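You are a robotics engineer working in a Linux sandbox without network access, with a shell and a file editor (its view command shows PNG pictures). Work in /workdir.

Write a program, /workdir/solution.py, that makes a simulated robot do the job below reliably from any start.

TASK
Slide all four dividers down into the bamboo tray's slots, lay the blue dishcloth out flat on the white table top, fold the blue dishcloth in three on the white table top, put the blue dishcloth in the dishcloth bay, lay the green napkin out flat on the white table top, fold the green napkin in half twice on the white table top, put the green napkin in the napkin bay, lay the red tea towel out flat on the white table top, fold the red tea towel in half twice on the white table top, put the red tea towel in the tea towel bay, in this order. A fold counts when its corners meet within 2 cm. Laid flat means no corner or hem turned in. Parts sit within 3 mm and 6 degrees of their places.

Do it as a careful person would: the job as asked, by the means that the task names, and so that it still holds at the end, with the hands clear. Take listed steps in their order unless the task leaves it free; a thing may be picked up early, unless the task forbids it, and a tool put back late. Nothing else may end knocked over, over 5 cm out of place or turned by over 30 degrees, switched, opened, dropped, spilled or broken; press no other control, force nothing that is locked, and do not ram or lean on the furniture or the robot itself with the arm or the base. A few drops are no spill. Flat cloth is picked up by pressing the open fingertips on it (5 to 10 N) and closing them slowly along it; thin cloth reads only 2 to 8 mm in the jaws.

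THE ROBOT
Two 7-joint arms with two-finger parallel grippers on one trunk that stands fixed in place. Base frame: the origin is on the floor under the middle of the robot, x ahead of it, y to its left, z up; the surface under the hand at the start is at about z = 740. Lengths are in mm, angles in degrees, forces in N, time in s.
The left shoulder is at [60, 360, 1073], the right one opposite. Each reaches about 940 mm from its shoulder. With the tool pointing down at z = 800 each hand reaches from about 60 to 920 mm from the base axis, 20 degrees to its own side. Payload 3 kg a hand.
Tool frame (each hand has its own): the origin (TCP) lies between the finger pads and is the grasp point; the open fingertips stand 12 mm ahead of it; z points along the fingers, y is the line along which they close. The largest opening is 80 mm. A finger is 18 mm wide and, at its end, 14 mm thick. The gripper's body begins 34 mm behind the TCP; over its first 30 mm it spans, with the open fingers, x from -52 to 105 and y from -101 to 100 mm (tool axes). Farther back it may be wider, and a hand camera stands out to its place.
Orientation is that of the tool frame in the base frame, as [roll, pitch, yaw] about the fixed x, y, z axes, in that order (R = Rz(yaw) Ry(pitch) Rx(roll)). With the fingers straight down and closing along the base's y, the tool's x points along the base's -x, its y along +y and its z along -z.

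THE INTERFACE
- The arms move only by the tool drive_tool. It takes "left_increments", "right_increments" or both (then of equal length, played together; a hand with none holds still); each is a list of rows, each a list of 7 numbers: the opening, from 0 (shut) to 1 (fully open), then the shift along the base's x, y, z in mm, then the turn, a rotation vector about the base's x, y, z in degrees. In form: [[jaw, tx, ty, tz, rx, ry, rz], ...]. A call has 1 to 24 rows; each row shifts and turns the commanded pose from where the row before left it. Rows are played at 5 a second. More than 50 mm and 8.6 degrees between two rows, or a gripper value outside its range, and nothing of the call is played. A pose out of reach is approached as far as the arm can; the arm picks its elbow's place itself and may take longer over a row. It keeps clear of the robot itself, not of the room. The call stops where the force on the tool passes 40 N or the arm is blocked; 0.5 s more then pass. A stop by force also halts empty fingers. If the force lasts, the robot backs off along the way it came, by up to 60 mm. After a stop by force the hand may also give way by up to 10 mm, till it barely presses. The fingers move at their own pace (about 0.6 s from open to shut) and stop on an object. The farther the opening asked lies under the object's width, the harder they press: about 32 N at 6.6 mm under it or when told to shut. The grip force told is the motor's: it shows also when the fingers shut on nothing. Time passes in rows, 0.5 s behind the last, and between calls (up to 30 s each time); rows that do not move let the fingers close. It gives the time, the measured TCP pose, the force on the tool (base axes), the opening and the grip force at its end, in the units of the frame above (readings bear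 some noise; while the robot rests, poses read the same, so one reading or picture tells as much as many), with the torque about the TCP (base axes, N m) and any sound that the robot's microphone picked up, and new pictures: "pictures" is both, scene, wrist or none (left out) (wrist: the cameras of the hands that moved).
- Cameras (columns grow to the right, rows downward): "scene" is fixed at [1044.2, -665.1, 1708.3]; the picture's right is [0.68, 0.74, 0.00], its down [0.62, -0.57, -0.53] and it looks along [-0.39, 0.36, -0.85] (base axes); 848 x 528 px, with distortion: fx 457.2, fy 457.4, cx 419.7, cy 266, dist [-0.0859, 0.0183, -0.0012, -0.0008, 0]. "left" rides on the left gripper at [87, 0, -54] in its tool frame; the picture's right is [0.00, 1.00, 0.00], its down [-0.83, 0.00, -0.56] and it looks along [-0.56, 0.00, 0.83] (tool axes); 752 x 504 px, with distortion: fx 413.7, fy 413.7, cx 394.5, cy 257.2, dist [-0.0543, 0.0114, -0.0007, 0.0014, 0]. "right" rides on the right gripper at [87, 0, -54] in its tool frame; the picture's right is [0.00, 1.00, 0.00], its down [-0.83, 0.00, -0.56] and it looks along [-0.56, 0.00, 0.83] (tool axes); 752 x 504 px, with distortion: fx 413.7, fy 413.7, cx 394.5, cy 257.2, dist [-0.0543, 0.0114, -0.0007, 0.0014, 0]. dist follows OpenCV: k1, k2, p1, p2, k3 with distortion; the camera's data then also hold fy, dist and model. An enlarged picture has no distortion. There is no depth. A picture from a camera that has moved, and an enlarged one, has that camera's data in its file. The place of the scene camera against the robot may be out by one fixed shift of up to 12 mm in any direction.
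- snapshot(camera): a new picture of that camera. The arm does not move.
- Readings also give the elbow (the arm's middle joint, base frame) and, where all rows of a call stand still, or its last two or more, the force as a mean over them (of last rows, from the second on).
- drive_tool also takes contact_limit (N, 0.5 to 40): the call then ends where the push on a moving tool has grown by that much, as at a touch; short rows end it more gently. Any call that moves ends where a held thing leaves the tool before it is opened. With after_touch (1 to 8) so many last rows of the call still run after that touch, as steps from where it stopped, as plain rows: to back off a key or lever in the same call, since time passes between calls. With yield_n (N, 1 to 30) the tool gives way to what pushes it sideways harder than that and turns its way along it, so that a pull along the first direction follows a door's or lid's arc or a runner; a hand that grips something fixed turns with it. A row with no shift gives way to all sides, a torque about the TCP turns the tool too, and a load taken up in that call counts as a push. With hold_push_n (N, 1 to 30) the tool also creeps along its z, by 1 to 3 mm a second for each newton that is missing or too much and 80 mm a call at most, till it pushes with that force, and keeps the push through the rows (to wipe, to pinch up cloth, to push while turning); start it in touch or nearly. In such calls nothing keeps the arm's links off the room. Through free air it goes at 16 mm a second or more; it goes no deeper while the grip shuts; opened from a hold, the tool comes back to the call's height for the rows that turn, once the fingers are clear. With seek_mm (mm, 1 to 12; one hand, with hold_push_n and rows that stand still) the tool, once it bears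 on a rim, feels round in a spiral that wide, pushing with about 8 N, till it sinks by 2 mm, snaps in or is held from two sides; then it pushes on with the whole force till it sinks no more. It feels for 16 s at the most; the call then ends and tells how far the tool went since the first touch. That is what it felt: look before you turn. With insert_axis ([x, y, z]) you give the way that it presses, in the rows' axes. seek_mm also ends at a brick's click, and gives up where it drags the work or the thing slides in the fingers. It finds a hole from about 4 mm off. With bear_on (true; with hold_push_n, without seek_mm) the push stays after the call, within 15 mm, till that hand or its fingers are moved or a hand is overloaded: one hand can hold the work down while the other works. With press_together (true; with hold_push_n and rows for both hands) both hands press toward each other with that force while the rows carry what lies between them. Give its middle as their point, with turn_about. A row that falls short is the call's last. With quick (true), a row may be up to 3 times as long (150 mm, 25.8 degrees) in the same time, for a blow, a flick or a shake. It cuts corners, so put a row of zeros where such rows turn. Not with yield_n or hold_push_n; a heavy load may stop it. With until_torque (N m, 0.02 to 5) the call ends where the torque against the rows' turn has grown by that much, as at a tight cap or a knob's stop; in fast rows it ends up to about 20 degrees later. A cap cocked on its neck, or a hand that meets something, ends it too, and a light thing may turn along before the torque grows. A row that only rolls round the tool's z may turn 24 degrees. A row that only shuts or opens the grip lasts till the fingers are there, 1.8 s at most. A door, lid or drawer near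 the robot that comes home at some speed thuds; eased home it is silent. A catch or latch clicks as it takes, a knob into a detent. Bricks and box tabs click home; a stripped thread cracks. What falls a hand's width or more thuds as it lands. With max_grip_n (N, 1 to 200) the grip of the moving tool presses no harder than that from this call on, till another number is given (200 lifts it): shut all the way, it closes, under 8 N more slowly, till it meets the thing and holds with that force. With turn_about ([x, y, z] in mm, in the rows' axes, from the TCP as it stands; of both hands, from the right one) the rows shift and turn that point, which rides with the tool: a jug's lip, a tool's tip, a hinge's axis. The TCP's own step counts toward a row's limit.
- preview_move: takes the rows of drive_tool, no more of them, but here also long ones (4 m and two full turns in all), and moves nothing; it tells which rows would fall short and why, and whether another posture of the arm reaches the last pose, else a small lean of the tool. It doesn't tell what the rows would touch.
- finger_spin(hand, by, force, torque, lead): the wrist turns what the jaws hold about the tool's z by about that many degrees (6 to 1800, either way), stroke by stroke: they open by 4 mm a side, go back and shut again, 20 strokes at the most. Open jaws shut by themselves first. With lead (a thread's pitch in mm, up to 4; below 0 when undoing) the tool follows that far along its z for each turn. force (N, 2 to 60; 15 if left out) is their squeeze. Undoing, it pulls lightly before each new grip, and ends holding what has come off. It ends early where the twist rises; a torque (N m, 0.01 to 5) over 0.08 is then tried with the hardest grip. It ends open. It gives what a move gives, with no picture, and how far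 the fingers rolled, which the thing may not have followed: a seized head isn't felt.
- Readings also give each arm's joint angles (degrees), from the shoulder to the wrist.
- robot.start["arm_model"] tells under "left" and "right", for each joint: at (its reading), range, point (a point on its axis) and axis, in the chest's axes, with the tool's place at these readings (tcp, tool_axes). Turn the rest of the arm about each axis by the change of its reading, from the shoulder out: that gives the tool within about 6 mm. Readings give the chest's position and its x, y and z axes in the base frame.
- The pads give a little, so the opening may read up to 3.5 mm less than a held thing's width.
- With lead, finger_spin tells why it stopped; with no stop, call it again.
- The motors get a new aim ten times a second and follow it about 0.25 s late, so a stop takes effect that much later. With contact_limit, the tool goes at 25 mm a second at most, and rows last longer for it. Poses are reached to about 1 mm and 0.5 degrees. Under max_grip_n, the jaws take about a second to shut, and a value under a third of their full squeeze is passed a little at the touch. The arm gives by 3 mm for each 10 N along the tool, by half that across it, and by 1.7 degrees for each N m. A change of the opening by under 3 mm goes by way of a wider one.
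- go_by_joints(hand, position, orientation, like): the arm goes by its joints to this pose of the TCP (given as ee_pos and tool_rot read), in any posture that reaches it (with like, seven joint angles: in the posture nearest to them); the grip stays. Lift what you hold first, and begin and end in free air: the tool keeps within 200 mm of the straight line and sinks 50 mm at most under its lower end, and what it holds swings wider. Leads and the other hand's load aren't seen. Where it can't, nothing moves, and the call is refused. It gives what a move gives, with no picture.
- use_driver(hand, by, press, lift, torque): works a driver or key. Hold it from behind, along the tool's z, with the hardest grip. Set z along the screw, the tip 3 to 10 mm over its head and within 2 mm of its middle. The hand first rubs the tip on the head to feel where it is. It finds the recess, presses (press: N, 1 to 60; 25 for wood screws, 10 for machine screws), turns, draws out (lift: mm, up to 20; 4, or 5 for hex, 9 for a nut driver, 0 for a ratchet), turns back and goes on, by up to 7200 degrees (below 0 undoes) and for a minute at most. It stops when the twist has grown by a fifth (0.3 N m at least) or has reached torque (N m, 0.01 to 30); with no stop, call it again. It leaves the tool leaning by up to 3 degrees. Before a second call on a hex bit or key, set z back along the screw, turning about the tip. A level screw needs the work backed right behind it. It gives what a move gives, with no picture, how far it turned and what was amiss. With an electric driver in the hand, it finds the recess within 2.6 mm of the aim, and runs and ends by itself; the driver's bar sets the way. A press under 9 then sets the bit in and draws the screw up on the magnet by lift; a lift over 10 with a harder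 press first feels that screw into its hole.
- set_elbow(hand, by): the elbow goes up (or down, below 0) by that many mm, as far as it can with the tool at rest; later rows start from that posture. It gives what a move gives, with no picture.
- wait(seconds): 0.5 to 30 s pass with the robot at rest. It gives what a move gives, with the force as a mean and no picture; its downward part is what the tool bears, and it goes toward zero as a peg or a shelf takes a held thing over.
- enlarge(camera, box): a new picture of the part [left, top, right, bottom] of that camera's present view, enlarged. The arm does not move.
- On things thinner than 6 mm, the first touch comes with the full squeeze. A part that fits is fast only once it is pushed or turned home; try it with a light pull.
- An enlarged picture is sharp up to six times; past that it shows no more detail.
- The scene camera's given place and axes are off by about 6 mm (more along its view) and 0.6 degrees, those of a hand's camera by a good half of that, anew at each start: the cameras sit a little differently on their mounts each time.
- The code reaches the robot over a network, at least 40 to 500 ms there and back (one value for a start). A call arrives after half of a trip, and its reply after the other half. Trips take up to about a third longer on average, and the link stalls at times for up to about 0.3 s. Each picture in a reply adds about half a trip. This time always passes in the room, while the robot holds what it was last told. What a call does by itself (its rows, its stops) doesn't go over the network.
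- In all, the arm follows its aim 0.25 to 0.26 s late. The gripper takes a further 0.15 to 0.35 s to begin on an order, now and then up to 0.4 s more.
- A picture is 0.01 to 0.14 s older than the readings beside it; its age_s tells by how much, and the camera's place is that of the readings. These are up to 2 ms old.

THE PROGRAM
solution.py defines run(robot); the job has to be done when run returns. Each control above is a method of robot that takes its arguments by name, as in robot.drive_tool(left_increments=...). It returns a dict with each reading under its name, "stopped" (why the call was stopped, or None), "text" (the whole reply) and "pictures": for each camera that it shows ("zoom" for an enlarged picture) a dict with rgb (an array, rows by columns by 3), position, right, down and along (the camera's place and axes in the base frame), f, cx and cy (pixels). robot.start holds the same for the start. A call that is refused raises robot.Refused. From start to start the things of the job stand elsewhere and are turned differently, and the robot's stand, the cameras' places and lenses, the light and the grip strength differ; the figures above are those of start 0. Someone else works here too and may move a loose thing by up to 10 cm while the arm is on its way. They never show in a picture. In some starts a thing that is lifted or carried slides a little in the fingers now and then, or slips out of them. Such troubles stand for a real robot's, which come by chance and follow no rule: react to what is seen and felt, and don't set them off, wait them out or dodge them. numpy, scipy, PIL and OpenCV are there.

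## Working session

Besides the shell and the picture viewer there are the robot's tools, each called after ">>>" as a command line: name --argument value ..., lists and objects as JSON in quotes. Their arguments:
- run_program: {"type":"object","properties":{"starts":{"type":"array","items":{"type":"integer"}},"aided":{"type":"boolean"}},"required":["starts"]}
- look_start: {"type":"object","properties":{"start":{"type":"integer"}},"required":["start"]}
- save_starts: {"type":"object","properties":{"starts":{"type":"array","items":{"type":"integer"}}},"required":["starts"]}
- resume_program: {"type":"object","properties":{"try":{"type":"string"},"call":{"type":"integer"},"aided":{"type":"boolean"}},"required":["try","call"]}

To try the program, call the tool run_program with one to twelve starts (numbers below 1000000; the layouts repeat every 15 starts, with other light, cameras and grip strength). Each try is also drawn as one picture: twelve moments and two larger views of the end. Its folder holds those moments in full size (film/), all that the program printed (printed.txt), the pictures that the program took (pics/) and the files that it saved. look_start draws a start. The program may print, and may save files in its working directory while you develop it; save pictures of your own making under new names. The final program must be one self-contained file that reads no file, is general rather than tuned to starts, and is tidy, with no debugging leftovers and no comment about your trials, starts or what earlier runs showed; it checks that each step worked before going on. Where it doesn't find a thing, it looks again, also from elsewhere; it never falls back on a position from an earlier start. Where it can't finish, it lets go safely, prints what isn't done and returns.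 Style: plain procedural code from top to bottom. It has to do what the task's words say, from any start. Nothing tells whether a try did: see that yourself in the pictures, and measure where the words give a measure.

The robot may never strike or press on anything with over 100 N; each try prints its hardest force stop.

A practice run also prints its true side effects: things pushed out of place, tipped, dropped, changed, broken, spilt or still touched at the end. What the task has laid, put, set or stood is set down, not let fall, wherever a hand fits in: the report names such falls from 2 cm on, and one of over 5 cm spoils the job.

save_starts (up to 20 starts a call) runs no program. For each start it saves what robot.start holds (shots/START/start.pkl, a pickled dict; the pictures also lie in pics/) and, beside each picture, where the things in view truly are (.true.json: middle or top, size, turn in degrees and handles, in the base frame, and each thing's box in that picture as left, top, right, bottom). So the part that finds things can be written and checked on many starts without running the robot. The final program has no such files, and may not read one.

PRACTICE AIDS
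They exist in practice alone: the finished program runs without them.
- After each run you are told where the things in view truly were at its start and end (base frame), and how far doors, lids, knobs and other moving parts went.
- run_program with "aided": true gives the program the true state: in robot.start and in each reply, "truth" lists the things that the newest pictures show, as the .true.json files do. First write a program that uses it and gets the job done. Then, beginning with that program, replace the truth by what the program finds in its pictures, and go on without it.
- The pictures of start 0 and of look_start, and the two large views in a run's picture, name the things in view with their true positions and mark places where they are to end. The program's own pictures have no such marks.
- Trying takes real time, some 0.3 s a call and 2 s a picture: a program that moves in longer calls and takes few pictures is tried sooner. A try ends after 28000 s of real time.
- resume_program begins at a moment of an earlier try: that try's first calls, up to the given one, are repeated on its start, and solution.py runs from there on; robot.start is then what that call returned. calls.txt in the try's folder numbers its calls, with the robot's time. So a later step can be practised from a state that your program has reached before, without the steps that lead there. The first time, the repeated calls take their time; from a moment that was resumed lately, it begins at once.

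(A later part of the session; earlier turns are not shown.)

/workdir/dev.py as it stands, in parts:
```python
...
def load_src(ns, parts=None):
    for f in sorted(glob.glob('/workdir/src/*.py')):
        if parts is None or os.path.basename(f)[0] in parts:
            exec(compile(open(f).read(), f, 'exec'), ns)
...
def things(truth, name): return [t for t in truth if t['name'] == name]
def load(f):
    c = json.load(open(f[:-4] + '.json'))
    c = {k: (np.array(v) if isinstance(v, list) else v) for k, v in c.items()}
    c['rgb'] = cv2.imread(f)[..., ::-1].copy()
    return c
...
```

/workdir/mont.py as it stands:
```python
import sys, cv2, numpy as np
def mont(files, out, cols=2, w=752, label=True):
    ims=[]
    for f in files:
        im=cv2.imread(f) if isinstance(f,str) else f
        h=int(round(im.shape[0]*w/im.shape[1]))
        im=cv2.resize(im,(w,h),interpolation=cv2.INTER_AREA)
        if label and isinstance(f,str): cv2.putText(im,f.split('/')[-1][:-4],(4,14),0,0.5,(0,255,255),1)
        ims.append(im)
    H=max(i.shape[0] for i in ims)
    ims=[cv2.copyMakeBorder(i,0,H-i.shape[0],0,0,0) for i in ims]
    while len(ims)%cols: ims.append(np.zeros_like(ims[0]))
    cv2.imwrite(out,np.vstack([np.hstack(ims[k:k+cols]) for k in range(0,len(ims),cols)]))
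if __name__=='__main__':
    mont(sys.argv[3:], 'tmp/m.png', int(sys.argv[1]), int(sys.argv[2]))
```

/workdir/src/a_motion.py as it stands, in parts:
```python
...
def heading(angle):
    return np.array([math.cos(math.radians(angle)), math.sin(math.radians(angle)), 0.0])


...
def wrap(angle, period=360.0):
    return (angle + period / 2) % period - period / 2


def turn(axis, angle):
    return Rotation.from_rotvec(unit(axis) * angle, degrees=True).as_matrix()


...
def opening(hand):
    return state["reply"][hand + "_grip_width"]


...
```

```bash
cd /workdir; R=$(ls -d runs/* | tail -1); echo $R; cut -c1-260 $R/calls.log; ls $R/pics | grep png | tr '\n' ' '
```

```text
runs/006_start1
1 real 3 sim 141.8 drive_tool rows 7 {'quick': True} | l [450.0, 450.7, 999.3] [179.8, 0.2, 90.1] f [0.2, -0.4, 0.3] w 80.0 || stops so far: 1, the hardest at 40 N
2 real 6 sim 144.6 drive_tool rows 7 {'quick': True} | r [619.0, -18.6, 799.4] [-179.9, 0.1, -145.1] f [-0.9, 0.3, 0.5] w 29.7 || stops so far: 1, the hardest at 40 N
3 real 9 sim 146.2 drive_tool rows 1 {} | r [616.4, -19.6, 763.0] [-179.9, 0.1, -145.0] f [-0.4, 0.3, 0.0] w 29.7 || stops so far: 1, the hardest at 40 N
4 real 15 sim 147.8 drive_tool rows 5 {'pictures': 'wrist', 'hold_push_n': 7} | r [616.5, -19.4, 756.2] [179.8, 0.2, -145.0] f [0.1, -0.03, 3.49] w 30.2 || stops so far: 1, the hardest at 40 N
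5 real 38 sim 155.5 drive_tool rows 8 {'pictures': 'wrist', 'hold_push_n': 7} | r [616.3, -18.9, 755.5] [-180.0, 0.3, -145.2] f [-0.73, 0.34, 7.02] w 3.6 || stops so far: 1, the hardest at 40 N
6 real 49 sim 158.4 drive_tool rows 11 {'pictures': 'both'} | r [639.0, -60.9, 1095.8] [-179.8, -0.1, -90.0] f [0.2, 1.1, 0.0] w 3.1 || stops so far: 1, the hardest at 40 N
7 real 58 sim 161.0 drive_tool rows 4 {'pictures': 'wrist', 'quick': True} | l [636.7, 283.2, 1022.3] [-179.8, 45.7, 90.0] f [1.2, -0.1, 0.3] w 80.0 || stops so far: 1, the hardest at 40 N
8 real 62 sim 162.5 drive_tool rows 4 {'quick': True} | l [453.9, 448.9, 1002.2] [179.9, 0.2, 89.8] f [-0.1, 0.4, -0.6] w 80.0 || stops so far: 1, the hardest at 40 N
9 real 74 sim 166.4 drive_tool rows 16 {'pictures': 'both'} | r [639.3, -279.1, 765.7] [-179.7, -0.1, -89.7] f [0.1, 0.8, 0.5] w 3.3 || stops so far: 1, the hardest at 40 N
10 real 78 sim 168.6 drive_tool rows 5 {} | r [640.7, -298.2, 848.1] [-179.7, -0.1, -89.8] f [0.4, -0.5, -0.2] w 40.1 || stops so far: 1, the hardest at 40 N
11 real 82 sim 170.2 drive_tool rows 4 {'pictures': 'both', 'quick': True} | r [638.1, -109.4, 1057.1] [180.0, -34.0, -90.2] f [0.5, -0.6, 0.6] w 79.5 || stops so far: 1, the hardest at 40 N
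089_right.png 089_scene.png 094_right.png 095_right.png 097_right.png 097_scene.png 098_left.png 100_right.png 100_scene.png 102_right.png 102_scene.png 
```

```bash
cd /workdir; P=runs/006_start1/pics; python3 mont.py 3 560 $P/094_right.png $P/095_right.png $P/097_right.png $P/098_left.png $P/100_scene.png $P/102_right.png; sed -n '30,70p' runs/006_start1/calls.txt | head -5
```

```text
30 64.3 s drive_tool
31 65.7 s drive_tool
32 68.2 s drive_tool
33 71.2 s drive_tool
34 72.9 s drive_tool
```

View /workdir/tmp/m.png

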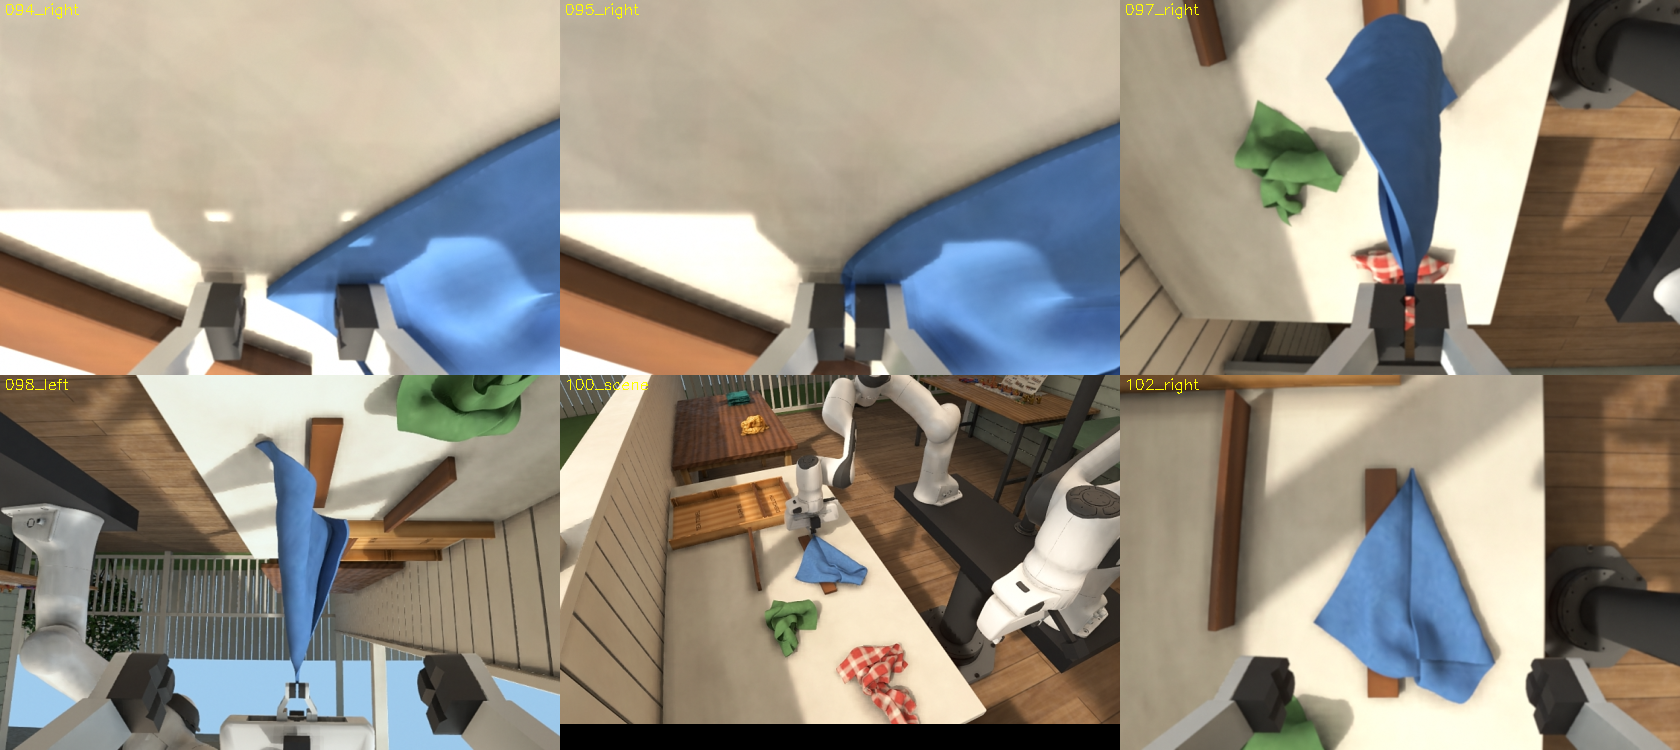

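```bash
cd /workdir; ls runs/004_start0/film; python3 - <<'EOF'
import cv2, glob, mont
fs=sorted(glob.glob('runs/004_start0/film/*.png'))[:5]
ims=[cv2.imread(f) for f in fs]; print(ims[0].shape)
h,w=ims[0].shape[:2]
ims=[i[int(h*.25):int(h*.8),int(w*.25):int(w*.65)] for i in ims]
ims.append(cv2.imread('runs/004_start0/pics/011_right.png'))
mont.mont(ims,'tmp/m.png',3,420)
EOF
```

```text
00_0s.png
01_6s.png
02_11s.png
03_23s.png
04_25s.png
05_27s.png
06_45s.png
07_51s.png
08_58s.png
09_63s.png
10_70s.png
11_73s.png
(400, 640, 3)
```

View /workdir/tmp/m.png

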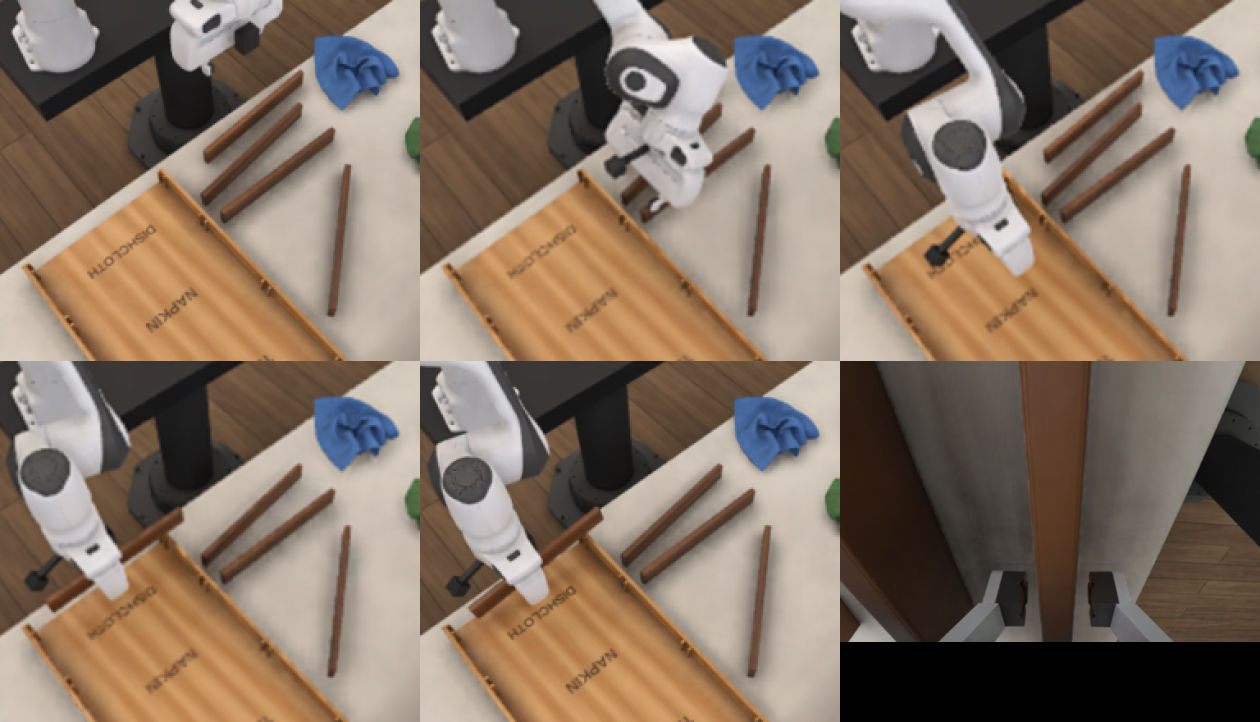

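```bash
cd /workdir; cat > src/b_camera.py <<'EOF'


# ---------------------------------------------------------------- cameras

def project(cam, points):
    """Pixel coordinates of points of the base frame."""
    d = np.asarray(points, float) - cam["position"]
    depth = np.maximum(d @ cam["along"], 1.0)
    x, y = np.clip(d @ cam["right"] / depth, -1.4, 1.4), np.clip(d @ cam["down"] / depth, -1.4, 1.4)
    if cam.get("dist") is not None:
        k1, k2, p1, p2, k3 = cam["dist"]
        r2 = x * x + y * y
        gain = 1 + r2 * (k1 + r2 * (k2 + r2 * k3))
        x, y = (x * gain + 2 * p1 * x * y + p2 * (r2 + 2 * x * x),
                y * gain + p1 * (r2 + 2 * y * y) + 2 * p2 * x * y)
    return np.stack([cam["f"] * x + cam["cx"], cam.get("fy", cam["f"]) * y + cam["cy"]], -1)


def sample(image, pixels, outside=0):
    """Values of a picture at an array of pixel coordinates."""
    pixels = np.asarray(pixels, np.float32)
    grid = pixels.reshape(-1, pixels.shape[-2], 2)
    values = cv2.remap(image, grid, None, cv2.INTER_LINEAR, borderValue=(outside,) * 3)
    return values.reshape(pixels.shape[:-1] + image.shape[2:])


def plane_grid(box, z, step=1.0):
    """Points of a level plane; rows run along x and columns along y."""
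    xs, ys = np.meshgrid(np.arange(box[0], box[1], step), np.arange(box[2], box[3], step), indexing="ij")
    return np.stack([xs, ys, np.full_like(xs, z, dtype=float)], -1)


def remounted(cam, mount):
    """The camera shifted and turned in its own axes by three lengths and three angles."""
    axes = np.column_stack([cam["right"], cam["down"], cam["along"]])
    turned = axes @ Rotation.from_rotvec(mount[3:], degrees=True).as_matrix()
    return {**cam, "position": cam["position"] + axes @ mount[:3],
            "right": turned[:, 0], "down": turned[:, 1], "along": turned[:, 2]}


def finger_mask(cam, gap):
    """The pixels of a hand's camera that its own fingers may cover."""
    c, s = math.cos(math.radians(CAMERA_PITCH)), math.sin(math.radians(CAMERA_PITCH))
    own = {**cam, "position": CAMERA_IN_TOOL, "right": np.array([0.0, 1.0, 0.0]),
           "down": np.array([-c, 0.0, -s]), "along": np.array([-s, 0.0, c])}
    mask = np.zeros(cam["rgb"].shape[:2], np.uint8)
    for side in (-1, 1):
        corners = [(x, side * (gap / 2 + y), z) for x in (-12, 12)
                   for y, z in ((-4, 14), (17, 14), (-4, -10), (18, -3), (4, -30), (38, -30))]
        cv2.fillConvexPoly(mask, cv2.convexHull(np.int32(project(own, corners))), 1)
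    return mask > 0


def make_view(cam, gap):
    """A hand's picture with the table's colour taken as white, and the pixels that can be trusted."""
    valid = ~finger_mask(cam, gap)
    rgb = cam["rgb"].astype(np.float32) + 4
    spread = np.log(rgb.max(2) / rgb.min(2))
    light = rgb.mean(2)
    pale = valid & (spread < 0.33) & (light > 0.6 * np.percentile(light[valid], 90)) & (rgb.max(2) < 250)
    white = np.median(rgb[pale], 0) if pale.sum() > 2000 else np.full(3, np.percentile(light, 90))
    colour = (rgb / white).astype(np.float32)
    logs = np.log(cv2.GaussianBlur(colour, (0, 0), 0.7))
    return {**cam, "colour": colour, "logs": logs, "valid": valid.astype(np.float32)}


def view_of(hand):
    """The newest picture of a hand's camera, ready for measuring."""
    cam = remounted(state["reply"]["pictures"][hand], state["mount"][hand])
    return make_view(cam, opening(hand))


def seen(view, points):
    return sample(view["valid"], project(view, points)) > 0.99


def is_wood(logs):
    """Brown or orange; the red of the towel has far less green in it."""
    warm, red = logs[..., 0] - logs[..., 2], logs[..., 0] - logs[..., 1]
    return (warm > 0.36) & (red > 0.08) & (red < 0.9 * warm)


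def is_table(logs):
    return (np.ptp(logs, axis=-1) < 0.3) & (logs.mean(-1) > -1.3)
EOF
cat > src/c_wood.py <<'EOF'


# ---------------------------------------------------------------- finding the tray and the dividers

# A pose is (x, y, bearing of the long side). Boxes are (x0, x1, y0, y1, z0, z1) in the thing's own axes.
TRAY_LENGTH, TRAY_WIDTH, TRAY_FLOOR, TRAY_RIM = 504.0, 316.0, 5.0, 46.0
TRAY_BOXES = [(-252, 252, -158, 158, 0, 5), (-252, 252, -158, -150, 0, 46), (-252, 252, 150, 158, 0, 46)]
SLOTS = (-240.5, -113.5, 59.5, 240.0)
DIVIDER_LENGTH, DIVIDER_THICKNESS, DIVIDER_HEIGHT = 299.0, 12.0, 41.0
STANDING = [(-149.5, 149.5, -6, 6, 0, 41)]
LYING = [(-149.5, 149.5, -20.5, 20.5, 0, 12)]


def placed(pose, points):
    """Points given in a thing's own axes, in the base frame."""
    return np.asarray(points, float) @ turn(UP, pose[2]).T + at(pose, TABLE)


def outline_points(boxes, pose, eye):
    """Points on those edges of the boxes that are outlines from the eye, with the edges' directions and the boxes' middles."""
    eye = (eye - at(pose, TABLE)) @ turn(UP, pose[2])
    found = []
    for box in boxes:
        limits = np.reshape(box, (3, 2)).astype(float)
        for a in range(3):
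            b, c = (a + 1) % 3, (a + 2) % 3
            length = limits[a, 1] - limits[a, 0]
            for i, j in ((0, 0), (0, 1), (1, 0), (1, 1)):
                facing = [(eye[k] - limits[k, n]) * (2 * n - 1) > 0 for k, n in ((b, i), (c, j))]
                if facing[0] != facing[1] and length > 10:
                    for t in np.linspace(limits[a, 0] + 3.5, limits[a, 1] - 3.5, int(max(5, length / 10))):
                        p, middle = np.zeros(3), limits.mean(1)
                        p[[a, b, c]], middle[a] = (t, limits[b, i], limits[c, j]), t
                        found.append((p, np.eye(3)[a], middle))
    return [np.array(part) for part in zip(*found)]


def measure_outline(view, boxes, pose, reach):
    """Where wood meets table near the expected outline: model points, their pixels, and the outward normals."""
    points, directions, middles = outline_points(boxes, pose, view["position"])
    pixel = project(view, placed(pose, points))
    along = project(view, placed(pose, points + directions)) - pixel
    along /= np.maximum(np.linalg.norm(along, axis=1, keepdims=True), 1e-9)
    normal = along[:, ::-1] * [1, -1]
    normal *= np.sign(((pixel - project(view, placed(pose, middles))) * normal).sum(1, keepdims=True))
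    offsets = np.arange(-reach - 4, reach + 4.1, 0.5)
    lines = pixel[:, None] + offsets[None, :, None] * normal[:, None]
    colour = np.mean([sample(view["colour"], lines + k * along[:, None], 1) for k in (-1, 0, 1)], 0)
    usable = sample(view["valid"], lines) > 0.99
    wood, table = is_wood(np.log(colour)) & usable, is_table(np.log(colour)) & usable
    edge = wood[:, :-14] & wood[:, 2:-12] & table[:, 12:-2] & table[:, 14:] & usable[:, 7:-7]
    kept, shifts = [], []
    for n in np.flatnonzero(edge.any(1)):
        runs, count = ndimage.label(edge[n])
        middle = min((np.flatnonzero(runs == k + 1).mean() for k in range(count)),
                     key=lambda m: abs(offsets[int(m) + 7]))
        window = colour[n, int(round(middle)):][:15]
        step = window[0] - window[-1]
        share = np.clip((window - window[-1]) @ step / (step @ step), 0, 1)
        kept.append(n)
        shifts.append(offsets[int(round(middle))] + 0.5 * (share.sum() - 0.5))
    return points[kept], pixel[kept] + np.array(shifts)[:, None] * normal[kept], normal[kept]


def fit_outline(views, boxes, pose, reaches=(10, 4, 2), calibrate=False):
    """Refine a pose on the pictures' edges. Gives the pose, the edge points that agree, and the camera's mount."""
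    start = np.r_[pose, np.zeros(6 if calibrate else 0)]
    spread = np.r_[20, 20, 5, 2, 2, 2, 0.3, 0.3, 0.3][:len(start)]
    best = start

    def mounted(values):
        return [remounted(v, values[3:]) for v in views] if calibrate else views

    def misses(values):
        parts = [((project(v, placed(values, points)) - pixels) * normals).sum(1)
                 for v, (points, pixels, normals) in zip(mounted(values), edges)]
        return np.concatenate(parts + [(values - start) / spread])

    for reach in reaches:
        edges = [measure_outline(v, boxes, best, reach) for v in mounted(best)]
        best = optimize.least_squares(misses, best, loss="cauchy", f_scale=reach / 3, x_scale=spread).x
    agree = np.abs(misses(best)[:-len(start)]) < 1.2
    return best[:3], np.concatenate([e[0] for e in edges])[agree], best[3:]


def table_map(views, box, z, step, test):
    """Per point of a level plane, the share of the pictures showing it in which it passes the test; nan if none does."""
    grid = plane_grid(box, z, step)
    votes = np.array([np.where(seen(v, grid), test(sample(v["logs"], project(v, grid))), np.nan) for v in views])
    count = np.isfinite(votes).sum(0)
    return np.where(count > 0, np.nansum(votes, 0) / np.maximum(count, 1), np.nan)


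def best_rectangle(score, box, step, length, width, rim, bearings):
    """The pose at which a rectangle covers the most of the score while its rim covers the least."""
    half = int((math.hypot(length, width) / 2 + rim) / step) + 1
    xs, ys = np.meshgrid(*[np.arange(-half, half + 1) * step] * 2, indexing="ij")
    best = (-np.inf, None)
    for angle in bearings:
        u = heading(angle)
        beyond = np.maximum(np.abs(xs * u[0] + ys * u[1]) - length / 2, np.abs(ys * u[0] - xs * u[1]) - width / 2)
        inside = np.clip(0.5 - beyond / step, 0, 1)
        ring = np.clip(0.5 - (beyond - rim) / step, 0, 1) - inside
        kernel = inside / inside.sum() - 0.5 * ring / ring.sum()
        response = cv2.filter2D(np.float32(score), -1, np.float32(kernel), borderType=cv2.BORDER_CONSTANT)
        i, j = np.unravel_index(response.argmax(), response.shape)
        if response[i, j] > best[0]:
            best = (response[i, j], np.array([box[0] + i * step, box[2] + j * step, angle]))
    return best


def table_edge(views):
    """The x of the table's near edge, or None."""
    box = (330, 700, -700, 700)
    white = table_map(views, box, TABLE, 2, is_table)
    dark, pale = white < 0.3, white > 0.7
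    rise = (dark[:-6] & dark[2:-4] & pale[4:-2] & pale[6:]).sum(1)
    return box[0] + 2 * (np.convolve(rise, np.ones(2), "same").argmax() + 3.0) if rise.max() > 40 else None


def search_tray(views):
    """The tray's rough pose from its colour, or None."""
    box = (200, 1200, -1000, 200)
    score = np.nan_to_num(2 * table_map(views, box, TABLE + 20, 5, is_wood) - 1)
    score[:int((state["edge"] + 10 - box[0]) / 5)] = 0
    value, pose = best_rectangle(score, box, 5, TRAY_LENGTH, TRAY_WIDTH + 10, 30, np.arange(-40, 41, 2.0))
    return pose if value > 0.6 else None


def tray_is_pinned(points):
    """Whether the edge points found fix the tray both lengthwise and across."""
    return (np.abs(points[:, 0]) > 251).sum() >= 12 and (np.abs(points[:, 1]) > 157).sum() >= 25


def inside_tray(points, margin=0.0):
    own = (np.asarray(points) - at(state["tray"], TABLE)) @ turn(UP, state["tray"][2])
    return (np.abs(own[..., 0]) < TRAY_LENGTH / 2 + margin) & (np.abs(own[..., 1]) < TRAY_WIDTH / 2 + margin)


def search_dividers(views):
    """The dividers on the table, as (pose, boxes)."""
    box, step = (state["edge"] - 10, 1100, -700, 400), 2.0
    grid = plane_grid(box, TABLE, step)
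    found = []
    taken = inside_tray(grid, 6)
    for boxes, width, heights, rim in ((LYING, 41, (6,), 8), (STANDING, 12, (3, 14, 26, 38), 6)):
        layers = [table_map(views, box, TABLE + z, step, is_wood) for z in heights]
        solid = np.all([np.nan_to_num(layer, nan=1) > 0.9 for layer in layers], 0)
        score = np.where(np.isnan(layers).all(0) | (grid[..., 0] < state["edge"] - 4), 0, np.where(solid, 1.0, -1.0))
        while len(found) < 4:
            score[taken] = np.minimum(score[taken], 0)
            rows, columns = np.nonzero(ndimage.binary_opening(score > 0, np.ones((4, 4))))
            if len(rows) < 50 * width:
                break
            i, j = max(rows.min() - 10, 0), max(columns.min() - 10, 0)
            part, corner = score[i:rows.max() + 10, j:columns.max() + 10], (grid[i, j, 0], 0, grid[i, j, 1])
            _, pose = best_rectangle(part, corner, step, DIVIDER_LENGTH, width, rim, np.arange(0, 180, 3.0))
            value, pose = best_rectangle(part, corner, step, DIVIDER_LENGTH, width, rim, pose[2] + np.arange(-2, 2.1, 0.5))
            if value < (1.15 if boxes is LYING else 0.7):
                break
            pose, _, _ = fit_outline(views, boxes, pose, (5, 3, 2))
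            found.append((pose, boxes))
            own = (grid - at(pose, TABLE)) @ turn(UP, pose[2])
            taken |= (np.abs(own[..., 0]) < DIVIDER_LENGTH / 2 + 6) & (np.abs(own[..., 1]) < width / 2 + 9)
    return found
EOF
cat > t1.py <<'EOF'
import dev, cv2, numpy as np, glob, json, time, sys
dev.load_src(globals())
np.set_printoptions(precision=2, suppress=True, linewidth=200)
for s in (0,1,4,5,9,11,13,14):
    fs=sorted(glob.glob(f'runs/005_start{s}/pics/*_right.png'))
    vs=[make_view(dev.load(f),80) for f in fs[:7]]
    t0=time.process_time()
    state['edge']=table_edge(vs[:3]); 
    p=search_tray(vs[2:3]); 
    pose,pts,_=fit_outline(vs[2:3],TRAY_BOXES,p,(16,6,2))
    pose3,pts3,m=fit_outline(vs[1:4],TRAY_BOXES,pose,(10,4,2),True)
    print(s,state['edge'],p,pose,len(pts),tray_is_pinned(pts),'| cal',pose3,len(pts3),m, 'cpu %.1f'%(time.process_time()-t0))
    vs=[remounted(v,m) for v in vs]
    print('   single', [fit_outline([v],TRAY_BOXES,pose3,(4,2))[0] for v in vs[1:5]])
    state['tray']=pose3
    tr=dev.things(json.load(open(f'shots/{s}/pics/000_scene.true.json'))['things'],'tray divider')
    for use in (vs[5:7],vs[5:6]):
        t0=time.process_time()
        ds=search_dividers(use)
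        out=[]
        for d,b in ds:
            t=min(tr,key=lambda t:np.linalg.norm(t['centre'][:2]-d[:2]))
            out.append(str(np.r_[d[:2]-t['centre'][:2],wrap(d[2]-t['yaw'],180)])+('L' if b is LYING else ''))
        print('   ',' '.join(out),'cpu %.1f'%(time.process_time()-t0))
EOF
python3 t1.py
```

```text
0 462.0 [ 755. -565.    0.] [ 751.63 -558.24   -0.09] 81 True | cal [ 752.11 -555.97    0.2 ] 331 [ 1.52 -0.26 -2.67 -0.43 -0.08 -0.37] cpu 1.5
   single [array([ 752.02, -555.97,    0.2 ]), array([ 752.12, -555.95,    0.2 ]), array([ 752.1 , -555.99,    0.2 ]), array([ 751.99, -555.15,    0.27])]
    [-1.19 -1.22 -0.17] cpu 2.3
    [-1.23 -1.03 -0.15] [-0.36 -0.37  0.23] [-0.28 -1.2  -0.24] cpu 3.6
1 454.0 [ 755. -560.    0.] [ 752.67 -555.49   -0.38] 111 True | cal [ 750.65 -554.85   -0.35] 304 [ 2.85  1.39  0.33  0.09 -0.09 -0.06] cpu 1.3
   single [array([ 750.49, -554.87,   -0.36]), array([ 750.65, -554.78,   -0.34]), array([ 750.7 , -554.89,   -0.35]), array([ 750.95, -554.64,   -0.27])]
    [-1.5   0.57  0.12] [-1.41  0.87 -0.68] cpu 4.2
    [15.13 -2.31 -0.37]L [-1.24 -0.06  0.06] [-70.95  12.24   4.74] [-1.08 -0.01 -0.7 ] cpu 3.9
4 458.0 [ 755. -465.    0.] [ 752.16 -458.19   -0.12] 133 True | cal [ 752.89 -455.98    0.35] 338 [-1.96  2.18 -1.09 -0.02  0.13 -0.38] cpu 1.4
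   single [array([ 752.84, -455.98,    0.39]), array([ 752.94, -455.99,    0.31]), array([ 752.84, -456.05,    0.37]), array([ 751.91, -455.28,    0.43])]
    [-0.1  -0.55  0.22] [0.6  0.98 0.71] cpu 3.0
    [14.81 -3.25  0.64]L [-0.02 -0.52  0.23] [1.05 0.72 0.19] cpu 3.5
5 466.0 [ 760. -455.    0.] [ 755.41 -450.92    0.28] 73 True | cal [ 751.51 -455.2    -1.09] 343 [-2.49  0.91 -8.9   0.05  0.19  1.36] cpu 1.4
   single [array([ 751.17, -455.16,   -1.13]), array([ 751.61, -455.16,   -0.98]), array([ 751.36, -455.06,   -1.19]), array([ 750.9 , -456.19,   -1.18])]
    [-1.39 -0.62 -1.28] cpu 1.9
    [-1.43 -1.1  -1.28] cpu 1.6
9 462.0 [ 755. -455.    0.] [ 756.56 -448.      0.04] 66 True | cal [ 751.61 -454.28   -0.29] 285 [ 0.27 -1.69  3.32  0.51  0.22  0.88] cpu 1.4
   single [array([ 751.63, -454.33,   -0.21]), array([ 751.6 , -454.25,   -0.36]), array([ 751.61, -454.48,   -0.21]), array([ 751.38, -454.19,   -0.24])]
    [ 0.22 -0.39 -0.54] [ 0.49  0.27 -0.59] cpu 2.5
    [ 8.73 -8.31 -0.57]L [ 0.25  0.69 -0.22] cpu 2.7
11 460.0 [ 755. -460.    0.] [ 745.83 -452.12   -0.08] 84 True | cal [ 751.28 -454.43   -0.52] 344 [-4.66 -0.01 -3.01  0.08  0.07  0.51] cpu 1.5
   single [array([ 751.59, -454.47,   -0.52]), array([ 751.11, -454.42,   -0.54]), array([ 751.44, -454.44,   -0.48]), array([ 751.76, -454.12,   -0.54])]
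    [-0.74  0.4  -0.11] [-1.72  1.55 -0.24] cpu 2.4
    [-0.64 -0.22 -0.1 ] [-1.72  1.07 -0.23] cpu 2.3
13 460.0 [ 755. -460.    0.] [ 751.75 -454.21    0.02] 131 True | cal [ 753.02 -454.13   -0.37] 331 [-0.62  0.05 -0.59 -0.06 -0.07  0.36] cpu 1.4
   single [array([ 753.02, -454.15,   -0.33]), array([ 752.98, -454.12,   -0.37]), array([ 753.07, -454.07,   -0.4 ]), array([ 753.1 , -454.25,   -0.35])]
    [-0.18  0.78 -0.56] [ 0.55  0.5  -0.06] [ 0.82  0.73 -0.77] cpu 3.5
    [-1.8   0.51  0.15] [ 0.74  0.35 -0.16] [ 0.4   0.6  -0.73] cpu 2.7
14 460.0 [ 755. -465.    0.] [ 749.49 -455.85   -0.09] 86 True | cal [ 751.19 -454.21   -0.16] 336 [ 1.77  4.03 -1.78  0.2  -0.37 -0.06] cpu 1.4
   single [array([ 751.59, -454.24,   -0.16]), array([ 750.99, -454.24,   -0.21]), array([ 751.31, -454.24,   -0.11]), array([ 751.33, -453.75,   -0.14])]
    [-0.36  1.72 -0.11] cpu 2.2
    [15.51 -7.08 -0.09]L [-0.14  1.17 -0.32] cpu 2.2
```

```bash
cd /workdir; cat > t2.py <<'EOF'
import dev, cv2, numpy as np, glob, json, time, sys, mont
dev.load_src(globals())
np.set_printoptions(precision=2, suppress=True, linewidth=200)
ims=[]
for s in (0,1,4,5,9,11,13,14):
    fs=sorted(glob.glob(f'runs/005_start{s}/pics/*_right.png'))
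    v=make_view(dev.load(fs[5]),80)
    tr=dev.things(json.load(open(f'shots/{s}/pics/000_scene.true.json'))['things'],'tray divider')
    L=[]
    for t in tr:
        P=placed([*t['centre'][:2],t['yaw']],[(x,0,z) for x in np.linspace(-130,130,30) for z in (15,25,35)])
        L.append(sample(v['logs'],project(v,P))[seen(v,P)])
    L=np.concatenate(L); f=lambda L:np.percentile(np.c_[L[:,0]-L[:,2],L[:,0]-L[:,1],L.mean(1)],[2,50,98],axis=0).T.ravel()
    ty=-555 if s<2 else -455
    P=plane_grid((480,900,ty+170,ty+500),740,5).reshape(-1,3); T=sample(v['logs'],project(v,P))[seen(v,P)]
    print(s,'div',f(L),'table',f(T[T.mean(1)>-.5]))
    im=v['rgb'][...,::-1].copy()
    if s in (1,5,14):
        m=im.copy(); m[is_wood(v['logs'])]=(0,255,255); m[is_table(v['logs'])]=(255,200,200); m[v['valid']<1]//=2
        ims+=[im,m]
mont.mont(ims[::2]+ims[1::2],'tmp/m.png',3,520)
EOF
python3 t2.py
```

```text
0 div [ 0.35  0.48  0.62  0.24  0.3   0.35 -1.15 -0.78 -0.61] table [-0.02 -0.    0.06 -0.01  0.    0.04 -0.48 -0.06  0.06]
1 div [ 0.34  0.63  0.73  0.22  0.34  0.38 -1.21 -0.64 -0.28] table [-0.21 -0.01  0.65 -0.07 -0.01  0.34 -0.47  0.05  0.3 ]
4 div [ 0.38  0.52  0.72  0.25  0.31  0.38 -1.32 -0.79 -0.56] table [-0.02 -0.    0.06 -0.02 -0.    0.03 -0.46 -0.05  0.13]
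5 div [ 0.07  0.54  0.75  0.06  0.33  0.4  -1.54 -0.62 -0.18] table [-0.11  0.    0.67 -0.06  0.01  0.36 -0.47 -0.02  0.5 ]
9 div [ 0.29  0.55  0.69  0.2   0.32  0.37 -1.37 -1.02 -0.43] table [-0.28 -0.04  0.29 -0.13 -0.02  0.19 -0.47  0.1   0.24]
11 div [ 0.25  0.39  0.61  0.16  0.25  0.35 -1.14 -0.72 -0.51] table [-0.02  0.    0.06 -0.01 -0.    0.03 -0.47 -0.05  0.06]
13 div [ 0.35  0.48  0.57  0.24  0.29  0.33 -1.06 -0.78 -0.59] table [-0.05 -0.01  0.04 -0.02 -0.01  0.03 -0.46 -0.02  0.05]
14 div [ 0.38  0.51  0.79  0.23  0.31  0.42 -1.27 -0.82 -0.52] table [-0.04  0.    0.06 -0.01  0.    0.04 -0.46 -0.09  0.1 ]
```

View /workdir/tmp/m.png

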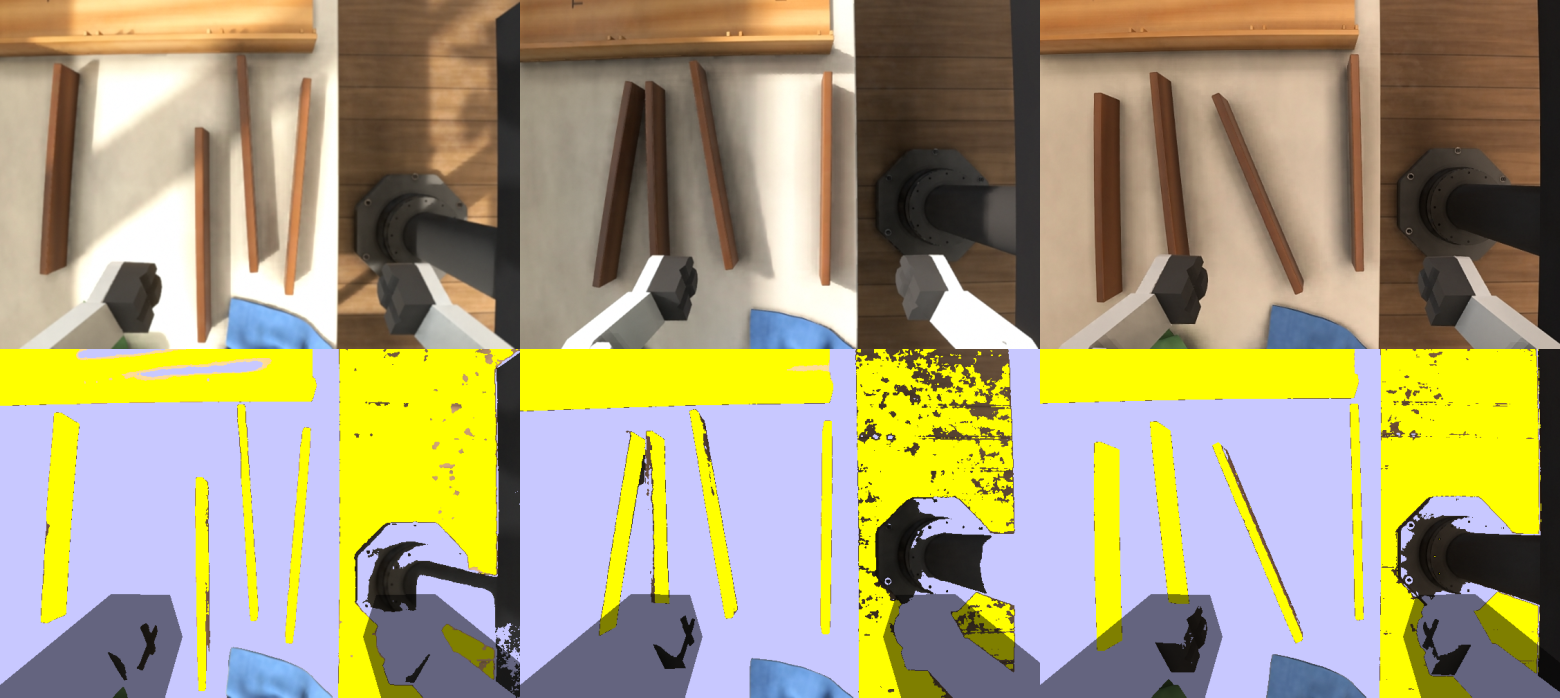

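```bash
cd /workdir; python3 - <<'EOF'
s=open('src/b_camera.py').read()
s=s.replace("return (warm > 0.36) & (red > 0.08) & (red < 0.9 * warm)","""least = np.interp(logs.mean(-1), (-1.4, -0.9, 0.0), (0.05, 0.17, 0.27))
    return (warm > least) & (red > 0.4 * least) & (red < 0.9 * warm + 0.03)""")
s=s.replace("return (np.ptp(logs, axis=-1) < 0.3) & (logs.mean(-1) > -1.3)","return (np.ptp(logs, axis=-1) < 0.3) & (logs.mean(-1) > -1.3) & ~is_wood(logs)")
open('src/b_camera.py','w').write(s)
s=open('src/c_wood.py').read()
s=s.replace("((LYING, 41, (6,), 8), (STANDING, 12, (3, 14, 26, 38), 6))","((LYING, 41, (2, 10), 8), (STANDING, 11, (5, 20, 36), 7))")
s=s.replace("np.ones((4, 4))","np.ones((3, 3))").replace("len(rows) < 50 * width","len(rows) < 30 * width")
s=s.replace("(1.15 if boxes is LYING else 0.7)","(1.15 if boxes is LYING else 0.6)")
open('src/c_wood.py','w').write(s)
s=open('t1.py').read()
s=s.replace("vs[1:4],TRAY","vs[0:4]+vs[5:7],TRAY").replace("for use in (vs[5:7],vs[5:6])","print('   edge',table_edge(vs[2:7]))\n    for use in (vs[5:7],)").replace("    print('   single'","    #")
open('t1.py','w').write(s)
EOF
python3 t1.py
```

```text
0 462.0 [ 755. -565.    0.] [ 751.81 -558.26   -0.09] 87 True | cal [ 751.94 -555.68   -0.01] 690 [ 1.23 -0.01 -2.66 -0.44 -0.07 -0.12] cpu 1.9
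   edge 460.0
    [-0.28 -0.99 -0.52] [-0.32 -0.17 -0.02] [-0.07 -0.88  0.1 ] [-0.82 -0.16 -0.41] cpu 4.7
1 456.0 [ 755. -560.    0.] [ 752.77 -555.61   -0.35] 107 True | cal [ 750.91 -555.2     0.11] 642 [ 2.95  1.36  0.56  0.14 -0.09 -0.47] cpu 2.0
   edge 460.0
    [-0.9  -0.09  0.66] [-1.58 -0.14  0.51] [-0.98  0.7   0.07] [-1.25 -0.23 -0.26] cpu 5.2
4 458.0 [ 755. -465.    0.] [ 752.18 -458.19   -0.11] 132 True | cal [ 752.99 -455.76    0.05] 705 [-0.51  2.35 -1.13 -0.02 -0.07 -0.06] cpu 2.0
   edge 462.0
    [ 1.   -0.64 -0.04] [ 0.49 -0.34  0.33] [-0.11  0.11 -0.09] [ 0.93 -0.06 -0.03] cpu 5.4
5 466.0 [ 760. -460.    0.] [ 751.9  -450.89    0.31] 76 True | cal [ 751.62 -456.55    0.18] 634 [ 0.12 -1.91 -8.41 -0.2  -0.03 -0.  ] cpu 1.9
   edge 460.0
    [-1.89 -2.29  0.09] [-2.78 -2.42 -0.02] [-1.26 -1.49 -0.32] [-2.21 -1.78  0.54] cpu 3.8
9 462.0 [ 755. -455.    0.] [ 756.59 -447.97    0.02] 65 True | cal [ 751.43 -454.68    0.05] 585 [ 1.67 -1.57  3.79  0.52  0.07  0.58] cpu 2.0
   edge 460.0
    [-0.05  0.83 -0.28] [-0.12  0.59 -0.19] [-0.76  0.83  0.1 ] [  2.91 -27.62  -0.21] cpu 3.9
11 462.0 [ 755. -460.    0.] [ 746.03 -452.12   -0.08] 83 True | cal [ 751.44 -455.09   -0.01] 730 [-3.49 -2.17 -2.84 -0.1  -0.03 -0.03] cpu 1.9
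   edge 460.0
    [-16.37   5.23   0.46]L [-0.96  0.45  0.4 ] [-1.98  0.26  0.31] cpu 3.3
13 460.0 [ 755. -460.    0.] [ 751.75 -454.21    0.02] 130 True | cal [ 753.15 -454.37    0.06] 664 [-1.36 -1.13 -0.54 -0.16  0.02 -0.  ] cpu 2.0
   edge 462.0
    [0.84 0.02 0.29] [1.24 0.61 0.48] [-0.1   0.04 -0.22] [ 0.84 -0.14 -0.34] cpu 4.0
14 460.0 [ 755. -465.    0.] [ 749.33 -455.86   -0.09] 95 True | cal [ 751.2  -454.09   -0.22] 675 [ 2.14  4.14 -1.7   0.21 -0.42 -0.01] cpu 1.6
   edge 460.0
    [-0.39  0.82 -0.38] [-0.24  1.31  0.16] [-1.43  1.89 -0.6 ] [-0.24  1.52 -0.16] cpu 6.0
```

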